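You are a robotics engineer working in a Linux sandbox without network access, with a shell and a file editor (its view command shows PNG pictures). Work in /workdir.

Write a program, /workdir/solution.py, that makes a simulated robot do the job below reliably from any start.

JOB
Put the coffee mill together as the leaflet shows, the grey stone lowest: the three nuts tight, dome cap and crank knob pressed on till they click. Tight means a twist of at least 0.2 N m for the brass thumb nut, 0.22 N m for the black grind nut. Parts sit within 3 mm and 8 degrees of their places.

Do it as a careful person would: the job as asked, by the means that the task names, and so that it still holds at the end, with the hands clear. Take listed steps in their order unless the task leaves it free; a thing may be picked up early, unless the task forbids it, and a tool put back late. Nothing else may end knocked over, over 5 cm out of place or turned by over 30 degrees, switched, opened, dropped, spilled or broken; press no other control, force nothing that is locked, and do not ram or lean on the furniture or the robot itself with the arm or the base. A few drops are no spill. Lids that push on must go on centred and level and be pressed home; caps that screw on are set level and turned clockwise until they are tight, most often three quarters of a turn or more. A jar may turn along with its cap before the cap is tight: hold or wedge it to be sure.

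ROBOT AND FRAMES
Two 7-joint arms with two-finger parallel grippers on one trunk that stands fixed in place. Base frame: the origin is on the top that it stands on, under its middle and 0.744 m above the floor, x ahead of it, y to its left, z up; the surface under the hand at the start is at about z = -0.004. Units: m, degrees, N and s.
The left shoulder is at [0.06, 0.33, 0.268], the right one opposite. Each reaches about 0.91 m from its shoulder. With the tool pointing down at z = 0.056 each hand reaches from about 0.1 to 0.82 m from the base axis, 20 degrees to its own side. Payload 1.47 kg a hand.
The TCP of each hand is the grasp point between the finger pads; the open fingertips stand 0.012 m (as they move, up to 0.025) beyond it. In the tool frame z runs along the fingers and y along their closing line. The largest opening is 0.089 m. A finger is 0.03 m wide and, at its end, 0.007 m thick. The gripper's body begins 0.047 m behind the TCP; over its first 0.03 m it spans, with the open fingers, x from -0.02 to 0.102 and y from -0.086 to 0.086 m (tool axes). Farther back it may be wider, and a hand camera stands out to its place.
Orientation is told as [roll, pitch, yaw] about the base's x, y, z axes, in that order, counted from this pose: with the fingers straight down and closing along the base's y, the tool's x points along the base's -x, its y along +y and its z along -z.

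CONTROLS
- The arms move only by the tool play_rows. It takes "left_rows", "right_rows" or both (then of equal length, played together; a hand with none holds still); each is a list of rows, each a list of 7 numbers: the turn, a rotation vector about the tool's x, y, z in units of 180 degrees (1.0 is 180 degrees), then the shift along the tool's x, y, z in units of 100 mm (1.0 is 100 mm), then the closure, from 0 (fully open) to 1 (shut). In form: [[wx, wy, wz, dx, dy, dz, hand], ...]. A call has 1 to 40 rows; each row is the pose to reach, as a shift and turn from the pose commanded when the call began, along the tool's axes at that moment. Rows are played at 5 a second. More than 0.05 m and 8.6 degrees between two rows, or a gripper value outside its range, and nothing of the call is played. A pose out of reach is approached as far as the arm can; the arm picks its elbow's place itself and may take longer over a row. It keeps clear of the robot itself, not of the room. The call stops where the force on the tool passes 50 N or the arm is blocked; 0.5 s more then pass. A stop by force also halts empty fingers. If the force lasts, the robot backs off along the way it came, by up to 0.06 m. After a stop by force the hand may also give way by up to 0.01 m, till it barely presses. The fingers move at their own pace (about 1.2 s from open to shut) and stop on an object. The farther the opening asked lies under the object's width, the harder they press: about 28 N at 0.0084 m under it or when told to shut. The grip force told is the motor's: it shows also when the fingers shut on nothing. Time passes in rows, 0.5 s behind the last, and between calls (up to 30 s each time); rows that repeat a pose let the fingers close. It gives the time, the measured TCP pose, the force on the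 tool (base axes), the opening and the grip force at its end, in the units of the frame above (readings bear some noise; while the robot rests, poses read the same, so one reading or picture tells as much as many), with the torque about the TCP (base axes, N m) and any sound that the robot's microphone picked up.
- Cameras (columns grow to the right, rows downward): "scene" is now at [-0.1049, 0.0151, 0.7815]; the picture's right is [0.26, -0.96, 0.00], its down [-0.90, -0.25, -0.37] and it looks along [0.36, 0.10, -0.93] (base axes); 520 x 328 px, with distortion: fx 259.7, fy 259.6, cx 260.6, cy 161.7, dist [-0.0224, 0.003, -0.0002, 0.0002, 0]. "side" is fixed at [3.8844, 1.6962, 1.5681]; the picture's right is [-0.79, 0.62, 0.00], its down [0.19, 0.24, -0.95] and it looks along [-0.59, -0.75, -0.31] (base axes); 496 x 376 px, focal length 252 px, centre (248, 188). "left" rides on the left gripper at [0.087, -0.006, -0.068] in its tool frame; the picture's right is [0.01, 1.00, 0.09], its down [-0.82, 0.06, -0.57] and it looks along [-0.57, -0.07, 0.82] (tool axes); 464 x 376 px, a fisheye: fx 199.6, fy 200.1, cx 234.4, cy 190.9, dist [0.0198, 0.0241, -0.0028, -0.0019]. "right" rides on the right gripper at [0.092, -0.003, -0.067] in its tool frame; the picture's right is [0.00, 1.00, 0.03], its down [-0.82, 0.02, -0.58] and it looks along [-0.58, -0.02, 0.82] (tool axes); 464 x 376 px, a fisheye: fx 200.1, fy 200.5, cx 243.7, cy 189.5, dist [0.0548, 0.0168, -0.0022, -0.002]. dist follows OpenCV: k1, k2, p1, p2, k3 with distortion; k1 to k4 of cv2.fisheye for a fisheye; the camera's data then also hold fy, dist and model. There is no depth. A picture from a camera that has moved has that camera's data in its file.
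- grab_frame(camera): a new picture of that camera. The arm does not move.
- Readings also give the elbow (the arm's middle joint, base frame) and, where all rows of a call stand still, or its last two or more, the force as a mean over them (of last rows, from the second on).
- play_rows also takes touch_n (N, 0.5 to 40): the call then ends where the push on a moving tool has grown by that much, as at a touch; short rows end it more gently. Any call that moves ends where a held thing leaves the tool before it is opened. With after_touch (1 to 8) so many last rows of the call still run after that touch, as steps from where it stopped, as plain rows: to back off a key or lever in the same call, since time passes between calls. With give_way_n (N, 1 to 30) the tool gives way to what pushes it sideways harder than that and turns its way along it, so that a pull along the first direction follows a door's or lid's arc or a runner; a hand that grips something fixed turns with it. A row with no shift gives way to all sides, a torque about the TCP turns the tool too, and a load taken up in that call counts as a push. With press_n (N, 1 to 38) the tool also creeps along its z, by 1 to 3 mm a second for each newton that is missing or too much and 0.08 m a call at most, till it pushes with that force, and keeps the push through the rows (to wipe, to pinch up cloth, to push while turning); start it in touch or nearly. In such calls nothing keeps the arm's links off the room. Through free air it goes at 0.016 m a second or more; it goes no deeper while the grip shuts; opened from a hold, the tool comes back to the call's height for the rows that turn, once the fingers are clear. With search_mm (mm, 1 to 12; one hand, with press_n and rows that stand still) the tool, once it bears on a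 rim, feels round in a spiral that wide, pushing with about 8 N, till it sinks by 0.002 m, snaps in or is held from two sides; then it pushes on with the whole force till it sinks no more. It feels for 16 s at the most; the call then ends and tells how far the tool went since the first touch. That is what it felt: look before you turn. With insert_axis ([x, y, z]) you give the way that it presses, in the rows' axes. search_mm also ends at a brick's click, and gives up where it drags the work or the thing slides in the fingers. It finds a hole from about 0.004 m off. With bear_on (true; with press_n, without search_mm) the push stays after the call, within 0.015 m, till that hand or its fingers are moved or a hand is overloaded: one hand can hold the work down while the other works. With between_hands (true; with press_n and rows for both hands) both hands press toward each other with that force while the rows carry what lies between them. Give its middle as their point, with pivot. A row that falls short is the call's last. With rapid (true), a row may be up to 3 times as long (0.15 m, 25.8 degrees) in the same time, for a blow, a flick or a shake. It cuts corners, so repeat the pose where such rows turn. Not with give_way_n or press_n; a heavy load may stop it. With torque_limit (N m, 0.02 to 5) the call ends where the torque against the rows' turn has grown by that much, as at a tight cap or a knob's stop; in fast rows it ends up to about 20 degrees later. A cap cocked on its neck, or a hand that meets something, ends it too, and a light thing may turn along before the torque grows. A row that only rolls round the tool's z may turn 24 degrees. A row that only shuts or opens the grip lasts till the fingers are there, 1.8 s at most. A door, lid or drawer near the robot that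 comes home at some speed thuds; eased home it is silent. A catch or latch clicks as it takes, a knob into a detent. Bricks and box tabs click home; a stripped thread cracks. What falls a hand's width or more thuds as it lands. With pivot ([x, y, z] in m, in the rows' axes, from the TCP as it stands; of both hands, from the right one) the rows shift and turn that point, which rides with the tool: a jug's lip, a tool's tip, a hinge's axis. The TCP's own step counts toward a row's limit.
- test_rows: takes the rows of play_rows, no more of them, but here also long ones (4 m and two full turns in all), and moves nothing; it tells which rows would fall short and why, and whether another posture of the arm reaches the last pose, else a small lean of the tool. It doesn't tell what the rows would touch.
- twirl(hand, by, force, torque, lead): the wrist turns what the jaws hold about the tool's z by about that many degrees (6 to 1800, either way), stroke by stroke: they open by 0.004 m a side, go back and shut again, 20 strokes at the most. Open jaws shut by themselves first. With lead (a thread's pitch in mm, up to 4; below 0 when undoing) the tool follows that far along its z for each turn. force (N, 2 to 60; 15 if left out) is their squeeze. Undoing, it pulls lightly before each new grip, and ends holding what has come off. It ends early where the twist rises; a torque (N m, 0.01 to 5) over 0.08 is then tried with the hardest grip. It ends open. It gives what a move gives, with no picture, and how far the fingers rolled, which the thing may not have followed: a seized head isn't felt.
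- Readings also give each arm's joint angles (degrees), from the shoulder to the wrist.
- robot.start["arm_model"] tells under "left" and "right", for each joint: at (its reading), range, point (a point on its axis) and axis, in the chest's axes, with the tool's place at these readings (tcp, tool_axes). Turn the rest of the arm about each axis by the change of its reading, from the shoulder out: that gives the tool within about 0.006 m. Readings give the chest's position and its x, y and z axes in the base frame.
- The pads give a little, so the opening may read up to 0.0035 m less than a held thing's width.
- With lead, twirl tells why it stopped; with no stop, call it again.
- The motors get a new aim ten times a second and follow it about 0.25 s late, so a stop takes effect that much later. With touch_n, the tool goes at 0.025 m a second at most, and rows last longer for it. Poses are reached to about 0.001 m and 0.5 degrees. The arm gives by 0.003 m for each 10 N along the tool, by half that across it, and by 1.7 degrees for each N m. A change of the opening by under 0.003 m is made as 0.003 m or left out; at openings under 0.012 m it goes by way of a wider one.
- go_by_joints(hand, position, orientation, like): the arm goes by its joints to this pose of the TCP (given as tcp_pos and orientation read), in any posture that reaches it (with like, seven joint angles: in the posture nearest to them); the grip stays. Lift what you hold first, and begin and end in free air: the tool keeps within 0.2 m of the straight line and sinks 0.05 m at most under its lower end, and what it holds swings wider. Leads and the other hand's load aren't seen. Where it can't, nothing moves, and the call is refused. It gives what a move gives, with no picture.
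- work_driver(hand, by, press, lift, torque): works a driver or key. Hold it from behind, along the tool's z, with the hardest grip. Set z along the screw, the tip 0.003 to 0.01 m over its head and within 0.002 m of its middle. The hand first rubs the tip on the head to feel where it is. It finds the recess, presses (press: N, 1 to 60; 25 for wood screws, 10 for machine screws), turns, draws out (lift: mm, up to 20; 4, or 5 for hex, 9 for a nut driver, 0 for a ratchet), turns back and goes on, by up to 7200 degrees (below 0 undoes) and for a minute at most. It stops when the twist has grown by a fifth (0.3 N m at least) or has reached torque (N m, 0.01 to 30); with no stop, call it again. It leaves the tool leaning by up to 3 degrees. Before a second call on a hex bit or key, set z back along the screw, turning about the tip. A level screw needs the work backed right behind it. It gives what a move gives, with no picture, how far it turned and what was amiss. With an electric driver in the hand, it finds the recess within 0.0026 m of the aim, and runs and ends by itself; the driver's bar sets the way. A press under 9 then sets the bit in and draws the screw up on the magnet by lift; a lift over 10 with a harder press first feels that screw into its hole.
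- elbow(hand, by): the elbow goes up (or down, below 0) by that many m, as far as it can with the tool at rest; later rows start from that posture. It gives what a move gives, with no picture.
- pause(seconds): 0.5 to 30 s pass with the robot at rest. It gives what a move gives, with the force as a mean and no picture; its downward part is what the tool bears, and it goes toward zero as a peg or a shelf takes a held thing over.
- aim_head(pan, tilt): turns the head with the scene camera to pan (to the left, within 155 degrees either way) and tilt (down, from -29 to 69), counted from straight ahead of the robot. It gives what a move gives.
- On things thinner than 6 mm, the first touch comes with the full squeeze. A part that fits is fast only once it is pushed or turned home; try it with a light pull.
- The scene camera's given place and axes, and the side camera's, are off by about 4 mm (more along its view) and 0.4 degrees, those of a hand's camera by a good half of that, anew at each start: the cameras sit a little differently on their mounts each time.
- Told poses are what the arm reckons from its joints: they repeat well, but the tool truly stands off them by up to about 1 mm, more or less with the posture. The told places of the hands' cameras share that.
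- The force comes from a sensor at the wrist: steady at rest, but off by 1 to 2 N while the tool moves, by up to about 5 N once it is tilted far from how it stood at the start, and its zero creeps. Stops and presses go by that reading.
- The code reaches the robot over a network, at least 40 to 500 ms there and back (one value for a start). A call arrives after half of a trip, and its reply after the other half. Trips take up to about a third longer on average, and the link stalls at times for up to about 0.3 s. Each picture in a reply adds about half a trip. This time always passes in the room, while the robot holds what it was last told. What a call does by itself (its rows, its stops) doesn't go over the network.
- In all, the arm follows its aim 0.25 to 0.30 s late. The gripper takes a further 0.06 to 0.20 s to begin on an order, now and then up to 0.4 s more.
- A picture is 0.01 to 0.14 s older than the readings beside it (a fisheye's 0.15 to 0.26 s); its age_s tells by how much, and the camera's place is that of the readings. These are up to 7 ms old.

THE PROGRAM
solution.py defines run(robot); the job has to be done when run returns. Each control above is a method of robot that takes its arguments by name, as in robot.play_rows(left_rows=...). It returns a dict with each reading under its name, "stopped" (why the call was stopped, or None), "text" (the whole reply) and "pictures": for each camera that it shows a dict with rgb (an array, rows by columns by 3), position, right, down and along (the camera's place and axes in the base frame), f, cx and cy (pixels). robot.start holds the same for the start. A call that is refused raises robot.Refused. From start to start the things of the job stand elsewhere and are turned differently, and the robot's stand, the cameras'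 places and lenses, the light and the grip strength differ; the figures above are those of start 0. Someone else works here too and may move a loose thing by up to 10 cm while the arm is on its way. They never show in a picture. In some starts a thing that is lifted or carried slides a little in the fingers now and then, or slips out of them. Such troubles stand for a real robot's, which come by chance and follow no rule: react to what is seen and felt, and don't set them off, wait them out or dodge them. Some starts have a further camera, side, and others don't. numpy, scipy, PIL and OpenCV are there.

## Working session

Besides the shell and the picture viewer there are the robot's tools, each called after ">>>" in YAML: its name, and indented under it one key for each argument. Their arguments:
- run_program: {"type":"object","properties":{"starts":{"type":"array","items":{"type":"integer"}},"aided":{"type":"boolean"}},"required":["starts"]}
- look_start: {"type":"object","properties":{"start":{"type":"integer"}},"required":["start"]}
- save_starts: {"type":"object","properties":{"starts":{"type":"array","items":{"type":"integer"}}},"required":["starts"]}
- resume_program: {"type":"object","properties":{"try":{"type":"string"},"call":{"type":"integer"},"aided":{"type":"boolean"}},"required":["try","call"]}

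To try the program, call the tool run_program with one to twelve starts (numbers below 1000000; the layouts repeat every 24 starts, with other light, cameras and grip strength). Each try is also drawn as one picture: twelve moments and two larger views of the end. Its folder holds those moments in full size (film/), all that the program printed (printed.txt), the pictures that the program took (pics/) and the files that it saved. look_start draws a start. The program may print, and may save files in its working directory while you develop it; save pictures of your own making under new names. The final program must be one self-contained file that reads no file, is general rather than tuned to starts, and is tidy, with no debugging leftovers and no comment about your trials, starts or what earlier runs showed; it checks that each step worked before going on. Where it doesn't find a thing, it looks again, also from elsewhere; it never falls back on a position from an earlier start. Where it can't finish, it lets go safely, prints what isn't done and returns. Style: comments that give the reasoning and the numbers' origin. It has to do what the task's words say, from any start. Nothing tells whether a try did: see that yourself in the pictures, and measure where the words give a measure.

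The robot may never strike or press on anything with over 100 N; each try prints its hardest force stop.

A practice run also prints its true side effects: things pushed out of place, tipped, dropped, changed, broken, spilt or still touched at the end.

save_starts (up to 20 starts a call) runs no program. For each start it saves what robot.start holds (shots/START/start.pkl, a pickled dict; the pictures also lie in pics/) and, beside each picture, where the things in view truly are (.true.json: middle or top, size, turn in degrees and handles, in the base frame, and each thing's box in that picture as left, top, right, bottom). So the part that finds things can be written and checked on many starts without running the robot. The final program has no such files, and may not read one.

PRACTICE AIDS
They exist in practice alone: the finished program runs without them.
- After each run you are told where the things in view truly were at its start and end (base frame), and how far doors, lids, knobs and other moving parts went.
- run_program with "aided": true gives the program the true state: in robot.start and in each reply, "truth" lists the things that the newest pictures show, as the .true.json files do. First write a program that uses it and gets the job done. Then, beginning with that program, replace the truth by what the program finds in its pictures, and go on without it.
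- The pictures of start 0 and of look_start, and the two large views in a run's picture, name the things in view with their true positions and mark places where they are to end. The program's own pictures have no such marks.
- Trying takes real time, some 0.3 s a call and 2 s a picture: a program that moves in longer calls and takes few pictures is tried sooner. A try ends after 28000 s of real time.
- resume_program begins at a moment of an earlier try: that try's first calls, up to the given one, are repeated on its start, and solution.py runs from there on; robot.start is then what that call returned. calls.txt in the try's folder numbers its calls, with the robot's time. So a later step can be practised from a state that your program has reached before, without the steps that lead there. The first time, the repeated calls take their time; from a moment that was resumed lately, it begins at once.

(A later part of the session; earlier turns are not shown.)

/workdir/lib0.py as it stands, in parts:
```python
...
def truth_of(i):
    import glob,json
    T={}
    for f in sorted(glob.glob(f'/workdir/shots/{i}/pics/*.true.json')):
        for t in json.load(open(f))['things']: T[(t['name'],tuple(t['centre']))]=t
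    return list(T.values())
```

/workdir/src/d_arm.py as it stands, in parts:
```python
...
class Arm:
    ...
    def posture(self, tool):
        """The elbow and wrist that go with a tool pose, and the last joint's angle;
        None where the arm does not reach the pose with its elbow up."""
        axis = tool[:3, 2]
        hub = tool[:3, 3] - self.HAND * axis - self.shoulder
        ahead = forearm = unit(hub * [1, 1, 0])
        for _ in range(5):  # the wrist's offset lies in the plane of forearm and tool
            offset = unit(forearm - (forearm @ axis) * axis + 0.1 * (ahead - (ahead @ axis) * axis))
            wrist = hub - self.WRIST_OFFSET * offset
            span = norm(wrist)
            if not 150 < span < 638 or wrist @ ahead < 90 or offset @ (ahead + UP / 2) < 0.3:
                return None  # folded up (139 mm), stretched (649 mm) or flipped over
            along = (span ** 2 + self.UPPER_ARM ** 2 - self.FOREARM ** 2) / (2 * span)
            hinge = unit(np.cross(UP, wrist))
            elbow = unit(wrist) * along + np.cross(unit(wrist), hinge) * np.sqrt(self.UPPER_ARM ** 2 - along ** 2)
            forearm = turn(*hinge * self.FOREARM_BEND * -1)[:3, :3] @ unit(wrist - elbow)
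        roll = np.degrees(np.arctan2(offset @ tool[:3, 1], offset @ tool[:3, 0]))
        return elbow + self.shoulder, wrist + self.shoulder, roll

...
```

```bash
cd /workdir && cat src/e_parts.py src/f_scene.py src/devlog.py solution.py dev.py
```

```text
from d_arm import *  # DEV

# ----------------------------------------------------------------------------
# The mill and its parts. Sizes were measured in close pictures; all of them share
# one scale factor, which is found anew on the mill's body.
# ----------------------------------------------------------------------------

# The mill's frame: on the table under the spindle, x to the right and y to the back
# as seen from the drawer's side.
PLATE, DECK, BOSS_TOP, PILLAR_TOP, STUD_TOP, SPINDLE_TOP = 8, 60, 76, 96.3, 113.6, 192
STUD_X, FRONT = 68, -49.5


def on_front(half_width, z0, z1):
    return np.array([[-half_width, FRONT, z0], [half_width, FRONT, z0],
                     [half_width, FRONT, z1], [-half_width, FRONT, z1]])


BODY = Shape(
    [(box(-105, 105, -100, 60, 0, PLATE), 'dark'), (box(-84.8, 84.8, FRONT, -FRONT, PLATE, DECK), 'dark'),
     (box(-5.5, 5.5, -5.5, 5.5, DECK, BOSS_TOP), None), (rod(2.5, BOSS_TOP, SPINDLE_TOP), None)]
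    + [(rod(7.9, DECK, PILLAR_TOP, x), None) for x in (STUD_X, -STUD_X)]
    + [(rod(2.2, PILLAR_TOP, STUD_TOP, x), None) for x in (STUD_X, -STUD_X)],
    [(on_front(55.6, 44.9, 57.4), None), (on_front(29.3, PLATE, 44.8), None)]
    + [(ring(2.9, 9.7, x, y), None) for x in (96, -96) for y in (48, -88)], spacing=4)

BOARD = Shape([(box(-125, 125, -40, 40, 0, 8), 'wood'), (box(-53, -45, -24, 24, 8, 16), 'wood'),
               (rod(2.3, 8, 26, x=-100), 'wood')], spacing=6)


def flat(outline):
    """The same mark, facing down."""
    return outline[::-1]


def bored(solids, hole, height, spacing=2.0):
    """A shape with a hole through it, given by its outline at z = 0."""
    return Shape(solids, [(hole + UP * height, 'hole'), (flat(hole), 'hole')], spacing)


def drawer_knob(points):
    return apply(shift(z=19) @ turn(x=90), points)


@dataclass(eq=False)
class Kind:
    """A sort of part. Its frame is at its foot, on the axis that it is mounted by."""
    name: str
    shape: Shape
    width: float  # where the fingers take it
    height: float
    period: float  # the turn about z after which it looks the same; 0 for a round part
    rests: tuple = (0,)  # the angles about its y at which it can lie still, the usual one first

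    def scaled(self, factor):
        return Kind(self.name, self.shape.scaled(factor), self.width * factor, self.height * factor,
                    self.period, self.rests)

    def resting(self, rest):
        """Its pose when it lies with its middle over the origin of a level surface."""
        pose = turn(y=rest) @ shift(z=-self.height / 2)
        return shift(z=-apply(pose, self.shape.points)[:, 2].min()) @ pose


KINDS = (
    Kind('drawer', Shape([(box(-28.2, 28.2, -38.3, 38.3, 0, 33), 'wood'),
                          (drawer_knob(rod(3.5, 38.3, 48)), None),
                          (drawer_knob(lathe((3.5, 46.5), (8, 50), (8, 55), (4, 58.3))), 'brass')],
                         [(rectangle(-24.3, 24.3, -34.4, 34.4, 33), 'wood')], 3), 56.4, 33, 360),
    Kind('grey stone', bored([(rod(24.1, 0, 16), 'grey')], square(12.6, 0), 16), 48.2, 16, 90),
    Kind('sleeve', bored([(box(-5.6, 5.6, -5.6, 5.6, 0, 77), 'steel')], ring(3.1, 0), 77),
         11.5, 77, 90, (0, 90)),
    Kind('white stone', bored([(rod(24.1, 0, 16), 'white')], square(12.6, 0), 16), 48.2, 16, 90),
    Kind('casing', Shape([(rod(28.6, 0, 36), 'brass')], [(ring(24.9, 36), None)]), 57.2, 36, 0, (0, 90)),
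    Kind('hopper', Shape([(box(-80.2, 80.2, -28.5, 28.5, 0, 2.5), 'copper'),
                          (lathe((20, 2.5), (25.3, 19), (28.2, 36)), 'copper')],
                         [(ring(26.3, 36), None)] + [(ring(3.9, 2.5, x), None) for x in (STUD_X, -STUD_X)]),
         56.4, 36, 180),
    Kind('thumb nut', bored([(rod(8, 0, 4), None), (rod(12.2, 4, 15), 'brass')], ring(3, 0), 15),
         24.8, 15, 0, (0, 90, 180)),
    Kind('worm', bored([(rod(10.6, 0, 48), 'steel')], square(12.6, 0), 48), 21.2, 48, 90, (0, 90)),
    Kind('crank', bored([(rod(15.1, 0, 14), 'brass'), (box(-35.9, -12, -7.3, 7.3, 0, 12), 'brass'),
                         (box(12, 83, -5.1, 5.1, 0, 6.5), 'brass'), (rod(2.8, 6.5, 21, x=76), None)],
                        square(12.6, 0), 14), 30.2, 14, 360),
    Kind('washer', Shape([(rod(12, 0, 3), 'steel')], [(ring(3.1, 3), None)], 2), 24, 3, 0),
    Kind('spacer', bored([(rod(8, 0, 12), 'red')], ring(3.1, 0), 12), 16, 12, 0, (0, 90)),
    Kind('grind nut', bored([(rod(17.6, 0, 13), 'black')], ring(3.1, 0), 13), 35.8, 13, 0, (0, 90)),
    Kind('cap', Shape([(lathe((7.9, 0), (7.9, 12), (4, 16)), 'brass')], [(flat(ring(3, 0)), 'hole')], 2),
         16, 16, 0, (0, 90, 180)),
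    Kind('knob', Shape([(rod(8.5, 0, 18), 'dark'), (lathe((8.5, 18), (14, 25), (14, 32), (7, 38)), 'dark')],
                       [(flat(ring(3, 0)), 'hole')], 2), 28, 38, 0, (78, 0, 180)),
)
from e_parts import *  # DEV

# ----------------------------------------------------------------------------
# Finding the mill, the board and the parts
# ----------------------------------------------------------------------------

AREA = np.array([[-400.0, -1000.0], [1100.0, 1000.0]])  # all that the arms can come near


def grid(cell, z=0.0):
    x, y = np.meshgrid(*(np.arange(low, high, cell) for low, high in AREA.T), indexing='ij')
    return np.stack([x, y, np.full_like(x, z)], axis=-1).astype(np.float32)


def mosaic(views, points, value):
    """The mean over the views of value(view), an image, at the points; near views count most."""
    total, weights = 0.0, 1e-6
    for view in views:
        pixels = view.pixels(points)
        weight = view.free(pixels) * (300 / norm(points - view.camera[:3, 3])) ** 4
        total, weights = total + weight * sample(value(view), pixels), weights + weight
    return total / weights


def outline_support(views, shape, pose):
    traces = [(view, trace(view, shape, inverse(view.camera) @ pose)) for view in views]
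    return (sum(edge_support(view, found) @ found.weights for view, found in traces)
            / (sum(found.weights.sum() for _, found in traces) + 5))


def nearest_views(views, point, count):
    showing = [view for view in views if view.free(view.pixels(point[None]))[0]]
    return sorted(showing, key=lambda view: norm(view.camera[:3, 3] - point))[:count]


def zoom(factor):
    return np.diag([factor, factor, factor, 1.0])


def find_slab(views, shape, likeness, table_z, spread):
    """Finds a shape whose first solid is a big flat slab: first as a rectangle of the right
    colour in a rim of table, then by its edges. Returns (support, pose, scale)."""
    cell = 5.0
    points = grid(cell, table_z + PLATE)
    inside, around = mosaic(views, points, likeness), mosaic(views, points, lambda view: view.table)
    low, high = shape.corners[0].min(0), shape.corners[0].max(0)
    offsets = np.stack(np.mgrid[-32:33, -32:33, :1], axis=-1)[:, :, 0] * cell
    maps = []
    for yaw in range(0, 180, 4):
        outside = (np.abs(apply(turn(z=-yaw), offsets)) - (high - low) / 2)[..., :2].max(-1)
        core, rim = outside < 0, (outside > 3) & (outside < 22)
        core, rim = core / core.sum(), rim / rim.sum()
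        maps.append(cv2.filter2D(inside, -1, core) + cv2.filter2D(around, -1, rim / 2 - core))
    best, yaws, results = np.max(maps, axis=0), np.argmax(maps, axis=0) * 4, []
    for _ in range(2):
        peak = np.unravel_index(best.argmax(), best.shape)
        best[norm(points - points[peak]) < 80] = -9
        near = nearest_views(views, points[peak], 5)
        for flip in (0, 180):
            guess = shift(*points[peak][:2], table_z) @ turn(z=yaws[peak] + flip)

            def posed(q):
                return shift(*q[:3]) @ guess @ turn(z=q[3]) @ zoom(1 + q[4]) @ shift(*-(low + high)[:2] / 2)

            q, _ = fit(lambda q: [(view, shape, inverse(view.camera) @ posed(q), ()) for view in near],
                       spread, (9, 7, 6, 5, 4, 3, 2, 2))
            results.append((outline_support(near, shape, posed(q)), posed(q) @ zoom(1 / (1 + q[4])), 1 + q[4]))
    log('slab', [round(r[0], 2) for r in results])  # DEV
    return max(results, key=lambda result: result[0])


def find_mill(views):
    def dark_wood(view):
        return ((view.colour[..., 0] > -0.05) & (view.colour[..., 2] < -0.05)).astype(np.float32)
    return find_slab(views, BODY, dark_wood, -4.0, (15, 15, 4, 5, 0.04))


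def calibrate(views, arms, mill, scale):
    """Fits the mill's pose and size together with the mounts of the hands' cameras.
    Each arm gets its own pose of the mill, as each stands off its told pose in its own way.
    Returns those poses and the scale."""
    def posed(q):
        poses = {}
        for arm, own in zip(arms, np.split(q[5:], len(arms))):
            arm.mount = arm.told_mount @ shift(*own[:3]) @ turn(*own[3:6])
            poses[arm] = mill @ shift(*q[:3] + own[6:9]) @ turn(*own[9:] + UP * q[3])
        return poses

    def sights(q):
        poses = posed(q)
        return [(view, BODY, inverse(view.camera) @ poses[view.arm] @ zoom(scale + q[4]), ()) for view in views]

    q, errors = fit(sights, [5, 5, 5, 2, 0.02] + ([3, 3, 4] + [0.3] * 3 + [0.6] * 3 + [0.1] * 3) * len(arms),
                    (7, 5, 4, 3, 2, 1.5, 1.5))
    log('calibrate', q[:5], q[5:].reshape(-1, 12), errors[:17])  # DEV
    return posed(q), scale + q[4]
import pickle, time, numpy as np
np.set_printoptions(suppress=True,linewidth=170,precision=2)
class L: n=0; views=0; tag=''; on=False; t0=time.time(); truth=None; calls=0
def log(*a):
    if L.on:
        with open('log.txt','a') as f: print(*a,file=f)
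    else: print(*a)
class Counting:
    def __init__(s,r): s._r=r; s.start=r.start; s.Refused=r.Refused; L.on=True; L.t0=time.time(); L.calls=0; L.views=0
    def __getattr__(s,n):
        f=getattr(s._r,n)
        def g(**k):
            L.calls+=1; r=f(**k); L.truth=r.get('truth'); return r
        return g
KNOWN=('left','right','clock','chest','head')
def log_call(arm,control,a):
    if control=='pause': return
    r=arm.reply; o={k:(len(v) if k.endswith('rows') else np.round(v,2).tolist() if not isinstance(v,str) else v) for k,v in a.items() if k not in('hand','like')}
    extra=[l for l in r['text'].split('\n') if not l.startswith(KNOWN) or l.startswith(('left hand','right hand'))]
    log(f"   #{L.calls} t{r['clock']} r{time.time()-L.t0:.0f} {control} {o} p{arm.tool[:3,3]} o{arm.reading('orientation')} w{arm.opening:.1f} g{arm.reading('grip_force')} F{arm.force} T{arm.reading('ft_torque')} j{arm.reading('joint angles').round().astype(int).tolist()}",' | '.join(extra))
def log_view(v):
    if L.on:
        with open('views.pkl','ab') as f:
            pickle.dump(dict(rgb=v.rgb,told=v.told,focal=v.focal,centre=v.centre,dist=v.distortion,opening=v.opening,arm=v.arm.name,told_mount=v.arm.told_mount,mount=v.arm.mount,tag=L.tag,truth=L.truth,call=L.calls),f)
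        log(f'   #{L.calls} view {L.views} {v.arm.name} {L.tag}')
    v.number=L.views; L.views+=1
    return v
import sys; sys.path.insert(0,'/workdir/src')
from d_arm import *
def go(a,q):
    p=a.polar(a.tool); q=np.array(q,float); d=q-p
    n=int(max(norm([np.radians(d[0])*max(p[1],q[1]),d[1],d[2]])/40,np.hypot(d[0]+d[3],d[4])/7.5))+1
    a.play([a.from_polar(*(p+d*(k+1)/n)) for k in range(n)])
def run(robot):
    robot=Counting(robot)
    arms=[Arm(robot,n) for n in('left','right')]
    for a in arms: a.play(a.line(shift(z=max(0,400-a.tool[2,3]))@a.tool))
    for a in sorted(arms,key=lambda a:-a.tool[1,3]*a.outward):
        b=a.polar(a.tool)[0]
        a.unfold(a.from_polar(max(b*a.outward,-10)*a.outward,400,420,0,0))
        go(a,[70*a.outward,420,420,0,0])
    for a in arms:
        for b,r in ((44,580),(16,580),(-12,580),(-38,580),(-58,300),(-10,300),(40,300),(90,300)):
            go(a,[b*a.outward,r,340,0,-25]); a.look()
        go(a,[70*a.outward,420,420,0,0])
    robot.grab_frame(camera='scene')
import sys; sys.path.insert(0,'/workdir/src'); sys.path.insert(0,'/workdir')
from c_view import *
import pickle, lib0, time
from lib0 import wr,tile
np.set_printoptions(suppress=True,linewidth=170,precision=2)
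class FakeArm:
    def __init__(s,p):
        T=np.eye(4); T[:3,:3]=p['R']; T[:3,3]=p['tcp']*1000
        s.told_mount=inverse(T)@View(p).told; s.mount=s.told_mount.copy(); s.opening=88.8
def load(f):
    S=pickle.load(open(f,'rb')); arms={}; V=[]
    for p in S:
        if p['cam'] in('left','right'):
            a=arms.setdefault(p['cam'],FakeArm(p)); a.opening=p['opening']*1000
        else: a=None
        v=View(p,a); v.p=p; V.append(v)
    return V,arms
def gam(im,g=.65): return ((im/255)**g*255).astype(np.uint8)
def overlay(view,items,n=390,pad=1.25,full=False):
    """items: (shape,to_camera,blockers)"""
    tr=[trace(view,*it) for it in items]; px=np.vstack([t.pixels for t in tr]+[np.zeros((0,2))])
    if full or len(px)<2: c=np.array(view.rgb.shape[1::-1])/2; h=c[0]
    else: c=(px.min(0)+px.max(0))/2; h=max((px.max(0)-px.min(0)).max()/2*pad,14)
    k=n/2/h; M=np.array([[k,0,n/2-k*c[0]],[0,k,n/2-k*c[1]]])
    im=gam(cv2.warpAffine(view.rgb,M,(n,n),flags=cv2.INTER_CUBIC))
    m=cv2.warpAffine(view.valid,M,(n,n),flags=0); im[(m>0)&(cv2.erode(m,np.ones((3,3)))==0)]=(0,0,255)
    for q in px: cv2.circle(im,tuple(((q*k+M[:,2])*16).round().astype(int)),16,(0,255,0),-1,cv2.LINE_AA,4)
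    return im
def label(im,t):
    im=np.ascontiguousarray(im)
    for i,l in enumerate(t.split('\n')):
        cv2.putText(im,l,(2,12+13*i),0,0.42,(0,0,0),3); cv2.putText(im,l,(2,12+13*i),0,0.42,(255,255,0),1)
    return im
def fitdims(make,sights,d0,spread,reaches=(4,3,3,2,2,1.5,1.5,1.5)):
    """make(d)->Shape; sights(values,shape); fits dims + pose. dims by edge-normal displacement."""
    names=list(d0); d=np.array([d0[k] for k in names],float); dd0=d.copy(); spread=np.array(spread,float); values=np.zeros(len(spread))
    from scipy.spatial import cKDTree
    for reach in reaches:
        shape=make(**dict(zip(names,d))); D=[]
        for i in range(len(d)):
            e=d.copy(); e[i]+=0.02; s2=make(**dict(zip(names,e)))
            f=lambda s:np.c_[s.edge,np.abs(s.tangent)*30,(s.face_a+s.face_b)*30]
            j=cKDTree(f(s2)).query(f(shape))[1]; m=s2.edge[j]-shape.edge; m-=shape.tangent*(m*shape.tangent).sum(1)[:,None]; m[norm(m)>0.06]=0; D.append(m)
        normal=np.diag(np.r_[spread**-2,np.ones(len(d))/9]); gradient=-np.r_[values/spread**2,(d-dd0)/9]; res=[]
        nudged=[sights(values+s,shape) for s in np.diag(spread*.01)]
        for k,(view,sh,tc,bl) in enumerate(sights(values,shape)):
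            found=trace(view,sh,tc,bl)
            if len(found.index)<4: continue
            offset,strength=nearest_edges(view,found,reach); E=sh.edge[found.index]
            moved=np.array([apply(o[k][2],E) for o in nudged]+[apply(tc,E+m[found.index]) for m in D])
            rates=((view.project(moved)-found.pixels)*found.normals).sum(2).T/np.r_[spread*.01,np.full(len(d),.02)]
            w=found.weights*strength/(1+(offset/(.35*reach))**2)/.16
            normal=normal+rates.T@(rates*w[:,None]); gradient=gradient+rates.T@(w*offset); res.append(np.median(abs(offset[strength>.5])))
        st=np.linalg.solve(normal,gradient); values+=st[:len(values)]; d+=st[len(values):]
    se=np.sqrt(np.diag(np.linalg.inv(normal)))
    print(' pose',values,'res',np.array(res)); print('  ',', '.join(f'{k}={v:.2f}({e:.2f})' for k,v,e in zip(names,d,se[len(values):])))
    return values,dict(zip(names,d))
class A: pass
def loadv(run,sel=None):
    import glob
    f=open(glob.glob(f'/workdir/runs/{run:03d}_*/views.pkl')[0],'rb'); V=[]; arms={}; i=-1
    while True:
        try: d=pickle.load(f); i+=1
        except EOFError: break
        if sel is not None and i not in sel: V.append(None); continue
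        a=arms.setdefault(d['arm'],A()); a.name=d['arm']; a.told_mount=d['told_mount']; a.mount=d['mount']; a.opening=d['opening']; T=d['told']
        a.outward=1 if a.name=='left' else -1; a.shoulder=np.array([60,330.*a.outward,268])
        v=View(dict(rgb=d['rgb'],right=T[:3,0],down=T[:3,1],along=T[:3,2],position=T[:3,3]/1000,f=d['focal'][0],fy=d['focal'][1],cx=d['centre'][0],cy=d['centre'][1],dist=d['dist'][:4],model='fisheye'),a); v.d=d; v.number=i; V.append(v)
    return V,arms
def plane(v,P,w,h,res,grid=10):
    a=np.arange(-w/2,w/2-1e-6,res); b=np.arange(-h/2,h/2-1e-6,res); X=np.stack(np.broadcast_arrays(a[None],-b[:,None],0),-1)
    im=gam(sample(v.rgb,v.pixels(apply(P,X)),cv2.INTER_CUBIC)).copy()
    if grid:
      for x in range(-400,401,grid):
        for y in range(-400,401,grid): cv2.circle(im,(int((x+w/2)/res),int((y+h/2)/res)),1 if x*y else 2,(0,255,0),-1)
    return im
```

View /workdir/v/leaf.png

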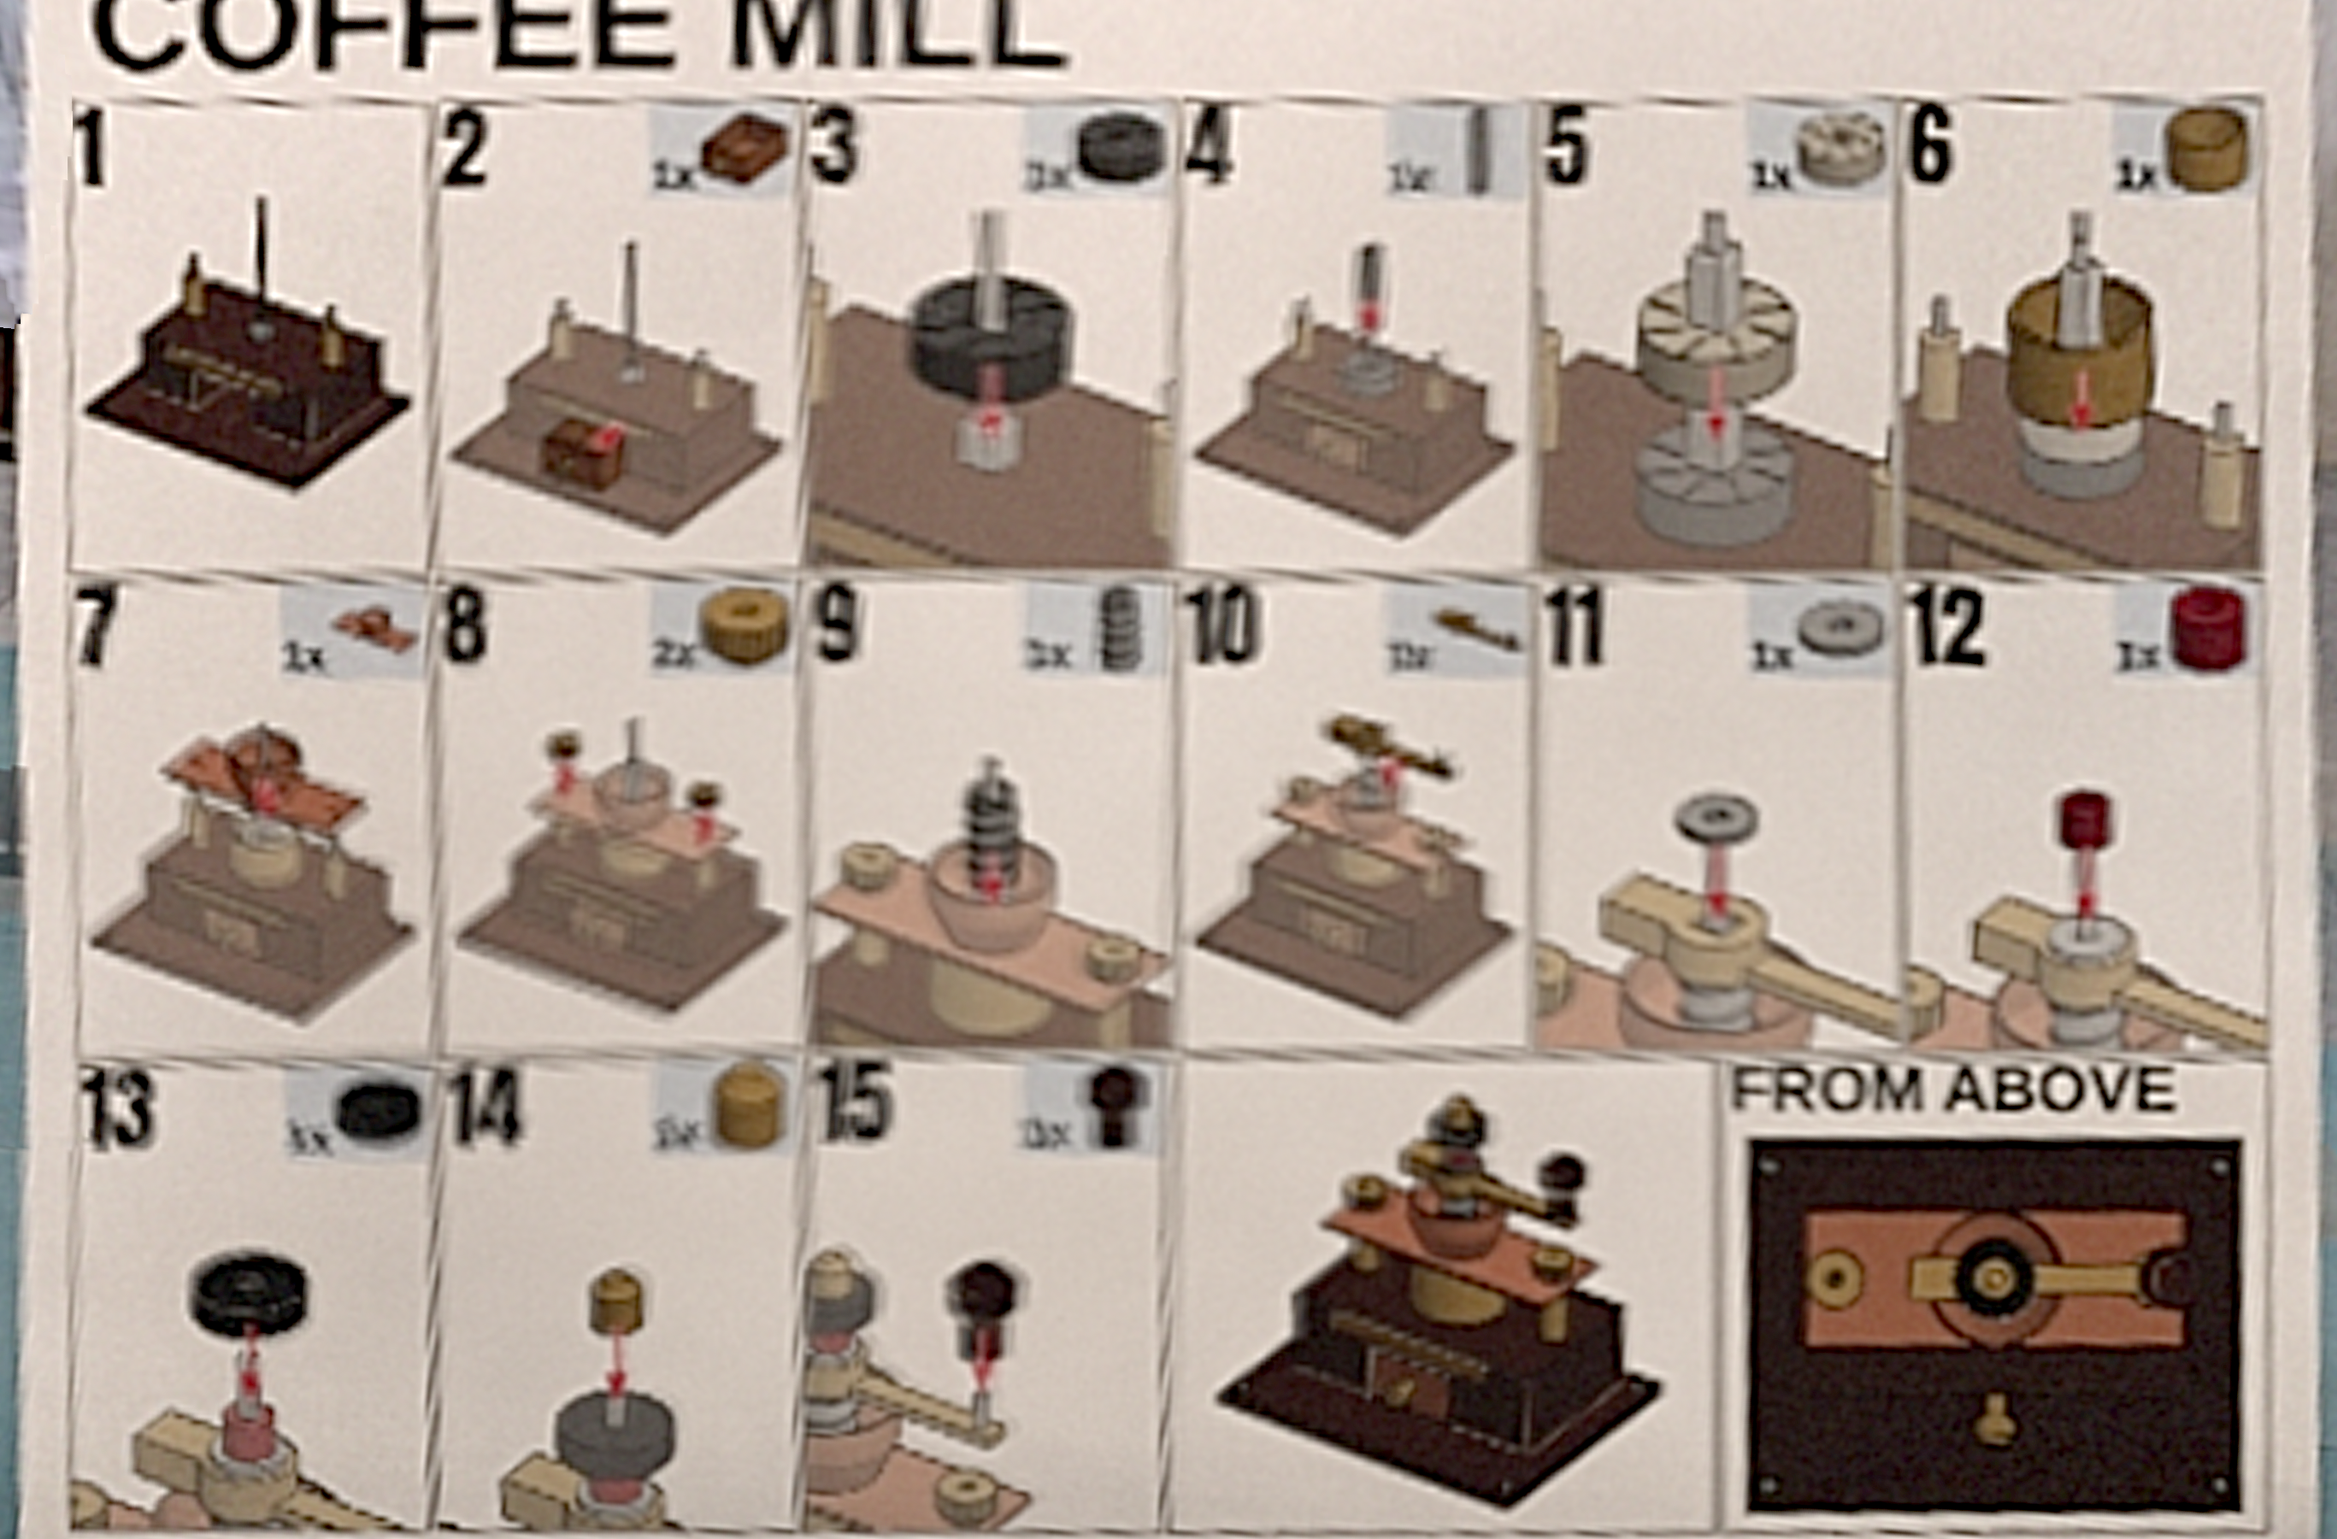

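View /workdir/start0/pics/000_scene.png

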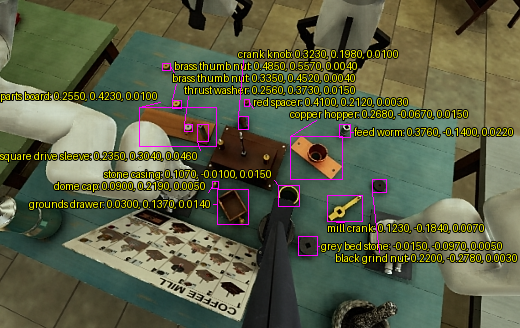

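```bash
cd /workdir && cat lib0.py tab.py t6.py && ls runs v | head -100
```

```text
import numpy as np, cv2, pickle, os, time
from scipy.spatial.transform import Rotation as Rot
R0=np.diag([-1.,1.,-1.])
def ori2R(o): return Rot.from_euler('xyz',o,degrees=True).as_matrix()@R0
def R2ori(R): return Rot.from_matrix(R@R0.T).as_euler('xyz',degrees=True)
def Rz(a): return Rot.from_euler('z',a,degrees=True).as_matrix()
class Bot:
    def __init__(s,robot):
        s.r=robot; s.last=robot.start; s.grip={'left':0.,'right':0.}; s.shots=[]
        s.cam={}
        for h in ('left','right'):
            s.grip[h]=0. if robot.start[h+'_opening']>0.085 else (1. if robot.start[h+'_grip_force']>5 else 1-robot.start[h+'_opening']/0.0888)
            p=robot.start['pictures'].get(h)
            if p is None: p=robot.grab_frame(camera=h)['pictures'][h]
            P,R=s.pose(h)
            s.cam[h]=(R.T@(p['position']-P),R.T@np.array([p['right'],p['down'],p['along']]).T)
    def pose(s,h): return np.array(s.last[h+'_tcp_pos']),ori2R(s.last[h+'_orientation'])
    def upd(s,r):
        s.last={**s.last,**r}; return r
    def rows(s,h,pos,R,grip=None,step=0.04,ang=8,hold=0):
        P,Rc=s.pose(h)
        if R is None: R=Rc
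        d=Rc.T@(np.array(pos)-P); w=Rot.from_matrix(Rc.T@R).as_rotvec(degrees=True)
        n=int(max(1,np.ceil(np.linalg.norm(d)/step),np.ceil(np.linalg.norm(w)/ang)))
        if grip is not None: s.grip[h]=grip
        return [[*(w*k/n/180),*(d*k/n*10),s.grip[h]] for k in list(range(1,n+1))+[n]*hold]
    def move(s,h,pos,R=None,grip=None,step=0.04,ang=8,hold=0,**kw):
        while True:
            rows=s.rows(h,pos,R,grip,step,ang,hold)
            r=s.upd(s.r.play_rows(**{h+'_rows':[[float(x) for x in q] for q in rows[:40]]},**kw))
            if len(rows)<=40 or r['stopped']: break
        P,Rc=s.pose(h)
        if r['stopped'] or np.linalg.norm(P-pos)>0.003: print('move',h,np.round(pos,4),'->',P,r['stopped'])
        return r
    def cam_to(s,h,C,R):
        """tool orientation R, camera at C"""
        return s.move(h,np.array(C)-R@s.cam[h][0],R)
    def shot(s,h,tag=''):
        r=s.r.grab_frame(camera=h); p=dict(r['pictures'][h]); p['tag']=tag; p['cam']=h
        if h in s.cam: p['tcp'],p['R']=s.pose(h); p['opening']=s.last[h+'_opening']
        p['truth']=r.get('truth')
        s.shots.append(p); return p
    def save(s,name='shots.pkl'): pickle.dump(s.shots,open(name,'wb'))
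def project(p,X):
    X=np.asarray(X,float)-p['position']
    x,y,z=X@p['right'],X@p['down'],X@p['along']
    k=p.get('dist',[0]*5)
    if p.get('model')=='fisheye':
        r=np.hypot(x,y)+1e-12; t=np.arctan2(r,z); t2=t*t
        g=t*(1+t2*(k[0]+t2*(k[1]+t2*(k[2]+t2*k[3]))))/r
        g=np.where(t<1.45,g,1e6); u,v=x*g,y*g
    else:
        z=np.maximum(z,1e-3); a,b=x/z,y/z; r2=a*a+b*b
        g=1+r2*(k[0]+r2*(k[1]+r2*k[4]))
        u=a*g+2*k[2]*a*b+k[3]*(r2+2*a*a); v=b*g+k[2]*(r2+2*b*b)+2*k[3]*a*b
    return np.stack([p['f']*u+p['cx'],p.get('fy',p['f'])*v+p['cy']],-1)
def virt(p,target,half,n=600,up=(0,0,1),interp=cv2.INTER_CUBIC):
    """pinhole re-view of picture p centred on target, half = half width in m at the target"""
    a=np.array(target)-p['position']; a/=np.linalg.norm(a)
    r=np.cross(a,up); r/=np.linalg.norm(r); d=np.cross(a,r)
    g=np.linspace(-half,half,n)
    uv=project(p,np.array(target)+g[None,:,None]*r+g[:,None,None]*d).astype(np.float32)
    return cv2.remap(p['rgb'],uv[...,0],uv[...,1],interp)
def plane(p,O,ex,ey,w,h,res,interp=cv2.INTER_CUBIC):
    a=np.arange(-w/2,w/2,res); b=np.arange(-h/2,h/2,res)
    uv=project(p,np.array(O)+a[None,:,None]*np.array(ex)+b[:,None,None]*np.array(ey)).astype(np.float32)
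    return cv2.remap(p['rgb'],uv[...,0],uv[...,1],interp)
def wr(n,im): cv2.imwrite(n,np.ascontiguousarray(np.asarray(im)[...,::-1]))
def tile(ims,c):
    ims=list(ims)
    while len(ims)%c: ims.append(np.zeros_like(ims[0]))
    return np.vstack([np.hstack(ims[i:i+c]) for i in range(0,len(ims),c)])
SH={'left':np.array([0.06,0.33]),'right':np.array([0.06,-0.33])}
def wrap(a): return (a+180)%360-180
def toolR(phi,tilt=0):
    """camera side at azimuth phi; tilt>0: fingers point away from the camera side (hand leans to the camera side)"""
    return Rz(phi+180)@ori2R([0,-tilt,0])
def play_path(s,h,poses,**kw):
    i=0
    while i<len(poses):
        P,Rc=s.pose(h)
        rows=[[*map(float,Rot.from_matrix(Rc.T@R).as_rotvec()/np.pi),*map(float,Rc.T@(p-P)*10),s.grip[h]] for p,R in poses[i:i+20]]
        r=s.upd(s.r.play_rows(**{h+'_rows':rows},**kw)); i+=20
        if r['stopped']: print('STOP',r['stopped']); break
    return r
def goto(s,h,pos,phi,tilt=0,zs=0.3):
    P,R=s.pose(h); pos=np.array(pos,float)
    phi0=np.degrees(np.arctan2(R[1,1],R[0,1]))+90; t0=-np.degrees(np.arcsin(R[2,0]))
    def pol(p,f,t):
        d=p[:2]-SH[h]; b=np.degrees(np.arctan2(d[1],d[0])); return np.array([b,np.hypot(*d),p[2],wrap(f-b),t])
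    a,c=pol(P,phi0,t0),pol(pos,phi,tilt)
    z=max(zs,min(a[2],c[2])); a2=a.copy(); a2[2]=max(z,a[2]); c2=c.copy(); c2[2]=max(z,c[2]); poses=[]
    for u,v in ((a,a2),(a2,c2),(c2,c)):
        d=v-u; n=int(np.ceil(max(np.linalg.norm([np.radians(d[0])*max(u[1],v[1]),d[1],d[2]])/0.04,np.hypot(d[0]+d[3],d[4])/7.5)))
        for k in range(1,n+1):
            q=u+d*k/n; b=np.radians(q[0]); poses.append((np.array([*(SH[h]+q[1]*np.array([np.cos(b),np.sin(b)])),q[2]]),toolR(q[0]+q[3],q[4])))
    if not poses: return s.last
    r=play_path(s,h,poses); P,R=s.pose(h)
    if np.linalg.norm(P-pos)>0.002: print('goto short',h,pos,P,s.last[h+'_joint angles'])
    return r
def look(s,h,T,phi,el,d,tilt=0,zs=0.3,tag=''):
    C=np.array(T)+d*np.array([np.cos(np.radians(el))*np.cos(np.radians(phi)),np.cos(np.radians(el))*np.sin(np.radians(phi)),np.sin(np.radians(el))])
    goto(s,h,C-toolR(phi,tilt)@s.cam[h][0],phi,tilt,zs)
    s.upd(s.r.pause(seconds=0.5))
    p=s.shot(h,tag); p['T']=np.array(T); return p
Bot.goto=goto; Bot.look=look; Bot.play_path=play_path
def truth_of(i):
    import glob,json
    T={}
    for f in sorted(glob.glob(f'/workdir/shots/{i}/pics/*.true.json')):
        for t in json.load(open(f))['things']: T[(t['name'],tuple(t['centre']))]=t
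    return list(T.values())
import json,glob,collections,pickle
D=collections.defaultdict(list)
for i in range(24):
    T={}
    for f in glob.glob(f'shots/{i}/pics/*.true.json'):
        for t in json.load(open(f))['things']:
            T[(t['name'],tuple(t.get('centre',t.get('top',[]))))]=t
    for (n,c),t in T.items(): D[n].append((i,t))
for n,L in D.items():
    print(n,len(L), set(k for i,t in L for k in t))
    print('   sizes',collections.Counter(tuple(t['size']) for i,t in L))
    print('   ',' '.join(f"{i}:({t['centre'][0]:.2f},{t['centre'][1]:.2f})"+(f"T{t['tilt']}" if t['tilt'] else '')+(f"z{t['foot_top_z'][0]}" if t['foot_top_z'][0]!=-0.004 else '') for i,t in L))
from dev import *
from f_scene import *
import glob
for st in (0,4):
    glob.glob=lambda p:[f'runs/008_start{st}/views.pkl']
    t=time.time(); V,arms=loadv(8); print(time.time()-t)
    s,M,k=find_mill(V); print(s,M[:3,3],azimuth(M[:3,0]),k,time.time()-t)
    P,k=calibrate([v for v in V if norm(v.camera[:2,3]-M[:2,3])<400],list(arms.values()),M,k); print(k,[p[:3,3] for p in P.values()],time.time()-t)
import re
a=Arm.__new__(Arm); a.shoulder=np.array([60,330,268.])
for l in open('runs/008_start4/log.txt'):
    if 'left_rows' in l:
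        p=np.fromstring(re.search(r' p\[(.*?)\]',l)[1],sep=' '); o=np.fromstring(re.search(r' o\[(.*?)\]',l)[1],sep=' ')
        T=shift(*p)@turn(z=o[2])@turn(y=o[1])@turn(x=o[0])@turn(y=180); e,w,r=a.posture(T)
        f=turn(*unit(np.cross(UP,w-a.shoulder))*-12.75)[:3,:3]@unit(w-e)
        print(e,round(r),round(np.degrees(np.arccos(f@T[:3,2]))),l[l.index(' j['):].strip())
runs:
003_start13
004_start13
006_start13
007_start13
008_start0
008_start4

v:
a.png
b.png
g0.png
g1.png
g2.png
g3.png
leaf.png
```

```bash
cd /workdir && sed -i 's/self.FOREARM_BEND \* -1/self.FOREARM_BEND/' src/d_arm.py && grep -v view runs/008_start4/log.txt | cut -c1-230 | head -14; python -c "
import lib0
for t in lib0.truth_of(13): print(t['name'],t['centre'],t['size'],t['yaw'],t['tilt'],t['foot_top_z'])
"; tail -30 runs/007_start13/printed.txt | cut -c1-250
```

```text
   #5 t3.3 r3 play_rows {'left_rows': 2} p[346.9 447.9 400.7] o[-0.1 -0.2  0.2] w88.8 g0.1 F[-0.2  0.4 -0.3] T[-0.04 -0.03 -0.01] j[-51, -33, 19, 116, 10, 95, 146] 
   #6 t4.5 r4 play_rows {'right_rows': 3} p[390.2  29.7 399.3] o[0. 0. 0.] w88.8 g0.1 F[-0.3  0.   0. ] T[ 0.01 -0.03  0.  ] j[43, 4, 5, 84, 0, 92, -132] 
   #7 t8.1 r6 go_by_joints {'position': [0.43, 0.48, 0.42], 'orientation': [0.0, 0.0, -157.66]} p[430.5 481.8 419.9] o[   0.    -0.2 -157.6] w88.8 g0.0 F[-0.4 -0.2 -0.2] T[ 0.04 -0.06  0.  ] j[-24, -12, 1, 98, 0, 94, 0] 
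   #8 t10.5 r8 play_rows {'left_rows': 9} p[202.7 725.2 419.3] o[   0.3    0.  -110. ] w88.8 g0.2 F[-0.4  0.2 -0.4] T[-0.01 -0.05  0.  ] j[-44, -10, -23, 95, -4, 94, 3] 
   #9 t13.8 r10 go_by_joints {'position': [0.45, -0.26, 0.42], 'orientation': [0.0, -0.0, -170.0]} p[ 453.5 -260.5  419.8] o[   0.     0.1 -169.9] w88.8 g0.1 F[-0.1  0.6  0.1] T[-0.06  0.    0.  ] j[12, -13, -2, 99, 0, 94, 0] 
   #10 t18.2 r13 play_rows {'right_rows': 15} p[ 204.8 -723.9  420.8] o[  0.1  -0.1 110. ] w88.8 g0.1 F[0.  0.5 0. ] T[-0.05  0.02  0.  ] j[-24, -12, -39, 94, -7, 95, 7] 
   #11 t20.5 r14 play_rows {'left_rows': 8} p[478.4 732.8 339.4] o[  -0.1   24.9 -136.2] w88.8 g0.0 F[ 0.9 -0.4 -0.7] T[0.1  0.1  0.03] j[-31, 1, -13, 106, 0, 48, 0] 
   #14 t23.9 r17 play_rows {'left_rows': 8} p[617.9 490.3 339.5] o[  -0.3   25.1 -164. ] w88.8 g0.1 F[ 1.  -0.7 -0.7] T[0.11 0.09 0.04] j[-16, 1, 0, 107, 0, 47, 0] 
   #17 t28.0 r20 play_rows {'left_rows': 8} p[627.  210.3 340.8] o[  0.1  24.9 167.9] w88.8 g0.1 F[ 0.8 -0.2 -0.9] T[0.05 0.06 0.  ] j[-2, 1, 14, 106, 0, 48, 0] 
   #20 t31.9 r24 play_rows {'left_rows': 7} p[517.2 -27.5 340.7] o[  0.   24.8 142.1] w88.8 g0.0 F[ 0.2  0.  -0.6] T[-0.01 -0.01 -0.01] j[12, 1, 26, 106, -1, 48, 1] 
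   #23 t35.6 r27 play_rows {'left_rows': 9} p[218.3  75.3 338.6] o[  0.   25.4 121.9] w88.8 g0.1 F[-0.2  0.4 -0.6] T[-0.07 -0.05  0.02] j[32, -61, 16, 150, 22, 66, -20] 
   #26 t39.5 r30 play_rows {'left_rows': 7} p[355.5 277.7 340.4] o[  0.1  24.9 170.2] w88.8 g0.1 F[ 1.1 -0.3 -0.7] T[0.05 0.11 0.01] j[1, -58, 6, 150, 8, 63, -6] 
   #29 t42.9 r33 play_rows {'left_rows': 7} p[289.1 522.8 340.3] o[   0.2   25.3 -139.8] w88.8 g0.2 F[ 1.4 -0.9 -0.5] T[0.15 0.16 0.08] j[-30, -58, -6, 150, -8, 63, 8] 
   #32 t46.8 r37 play_rows {'left_rows': 7} p[ 61.7 632.3 341.3] o[ -0.2  25.4 -90.4] w88.8 g0.1 F[ 0.5 -0.6 -0.1] T[0.09 0.07 0.  ] j[-61, -61, -17, 149, -24, 67, 22] 
grounds drawer [0.449, 0.181, 0.012] [0.056, 0.096, 0.033] 174.0 0 [-0.004, 0.029]
grey bed stone [0.362, 0.251, 0.004] [0.048, 0.048, 0.016] 77.0 0 [-0.004, 0.012]
white runner stone [0.251, 0.25, 0.004] [0.048, 0.048, 0.016] -66.0 0 [-0.004, 0.012]
square drive sleeve [0.242, -0.075, 0.042] [0.012, 0.012, 0.077] 142.0 0 [0.004, 0.081]
stone casing [0.406, 0.327, 0.014] [0.057, 0.057, 0.036] -112.0 0 [-0.004, 0.032]
copper hopper [0.548, 0.433, 0.014] [0.159, 0.057, 0.036] -83.0 0 [-0.004, 0.032]
feed worm [0.379, 0.443, 0.02] [0.021, 0.021, 0.048] 173.0 0 [-0.004, 0.044]
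mill crank [0.291, 0.379, 0.006] [0.119, 0.03, 0.021] -77.0 0 [-0.004, 0.017]
thrust washer [0.224, -0.138, 0.013] [0.024, 0.024, 0.003] -83.0 0 [0.012, 0.015]
red spacer [0.219, 0.16, 0.002] [0.016, 0.016, 0.012] -18.0 0 [-0.004, 0.008]
brass thumb nut [0.38, -0.213, 0.003] [0.025, 0.025, 0.015] 147.0 0 [-0.004, 0.011]
brass thumb nut [0.448, -0.195, 0.003] [0.025, 0.025, 0.015] 64.0 0 [-0.004, 0.011]
black grind nut [0.398, -0.304, 0.002] [0.036, 0.036, 0.013] -38.0 0 [-0.004, 0.009]
dome cap [0.609, -0.18, 0.004] [0.016, 0.016, 0.016] -12.0 0 [-0.004, 0.012]
crank knob [0.46, -0.083, 0.009] [0.028, 0.028, 0.038] -127.0 78 [-0.009, 0.026]
leaflet [0.685, 0.098, 0.123] [0.403, 0.185, 0.254] -81.0 0 [-0.004, 0.25]
0.9 23.1 0.0079 0.1
1.0 24.3 0.0 22.6
0.5 30.6 0.0439
0 32.5 0.0888
move right [ 0.53  -0.33   0.012] -> [ 0.5296 -0.3299  0.0197] stopped in row 4 (right hand): the force on the tool changed by as much as was asked; the commanded pose now lies on the row's line, as far along as the tool got
47.3 [-0.4, 0.3, 0.8] ["right joints allow a turn about the tool's z of", 'stopped in row 4 (right hand)']
move right [ 0.53  -0.33   0.012] -> [ 0.53 -0.33  0.02] stopped in row 8 (right hand): the force on the tool changed by as much as was asked; the commanded pose now lies on the row's line, as far along as the tool got
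50.4 [-0.1, 0.2, 0.6] ["right joints allow a turn about the tool's z of", 'stopped in row 8 (right hand)']
move right [ 0.53  -0.33   0.012] -> [ 0.5299 -0.3294  0.0199] stopped in row 12 (right hand): the force on the tool changed by as much as was asked; the commanded pose now lies on the row's line, as far along as the tool got
54.3 [-0.2, 0.0, 0.0] ["right joints allow a turn about the tool's z of", 'stopped in row 12 (right hand)']
move right [ 0.53  -0.33   0.012] -> [ 0.5299 -0.3303  0.0199] stopped in row 22 (right hand): the force on the tool changed by as much as was asked; the commanded pose now lies on the row's line, as far along as the tool got
60.3 [0.2, 0.0, -0.4] ["right joints allow a turn about the tool's z of", 'stopped in row 22 (right hand)']
clock: 60.3
left_tcp_pos: [0.2007, 0.6501, 0.3497]
left_orientation: [-0.1, -0.1, -119.7]
left_wrist_force: [0.2, -0.1, 0.1]
left_ft_torque: [0.01, 0.02, -0.01]
left_opening: 0.0888
left_grip_force: 0.0
left_joint angles: [-7.6, -36.7, -41.1, 119.5, -23.2, 90.0, 17.8]
left_elbow: [-0.0871, 0.345, 0.
clock: 62.7
left_tcp_pos: [0.2006, 0.6502, 0.3496]
left_orientation: [-0.1, -0.1, -119.7]
left_wrist 62.7 [0.5303, -0.3305, 0.0198] [-4.8, 0.3, 9.2] {'left_mean force': [0.1, -0.05, 0.1], 'right_mean force': [-5.57, 0.16, 10.75], "right joints allow a turn about the tool's z of": [220.0, -220.0]}
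[0.5303, -0.3305, 0.0198] [-4.7, 0.1, 9.2]
move right [ 0.53 -0.33  0.1 ] -> [ 0.5298 -0.3297  0.0958] None
[0.5298, -0.3297, 0.0958] [-0.1, 0.1, -180.0]
{'stopped': None, 'text': 'right hand would fall short: row 2, 3 (row 2: the arm is stretched; short by 0.149 m and 0.0 degrees; another posture of the arm reaches the last pose)', 'right hand would fall short': 'row 2, 3 (row 2: the arm is stretched
{'stopped': None, 'text': 'every row is in reach', 'every row is in reach': '', 'truth': [{'name': 'grounds drawer', 'centre': [0.449, 0.181, 0.012], 'size': [0.056, 0.096, 0.033], 'yaw': 174.0, 'tilt': 0, 'foot_top_z': [-0.004, 0.029]}, {'name': 'gr
```

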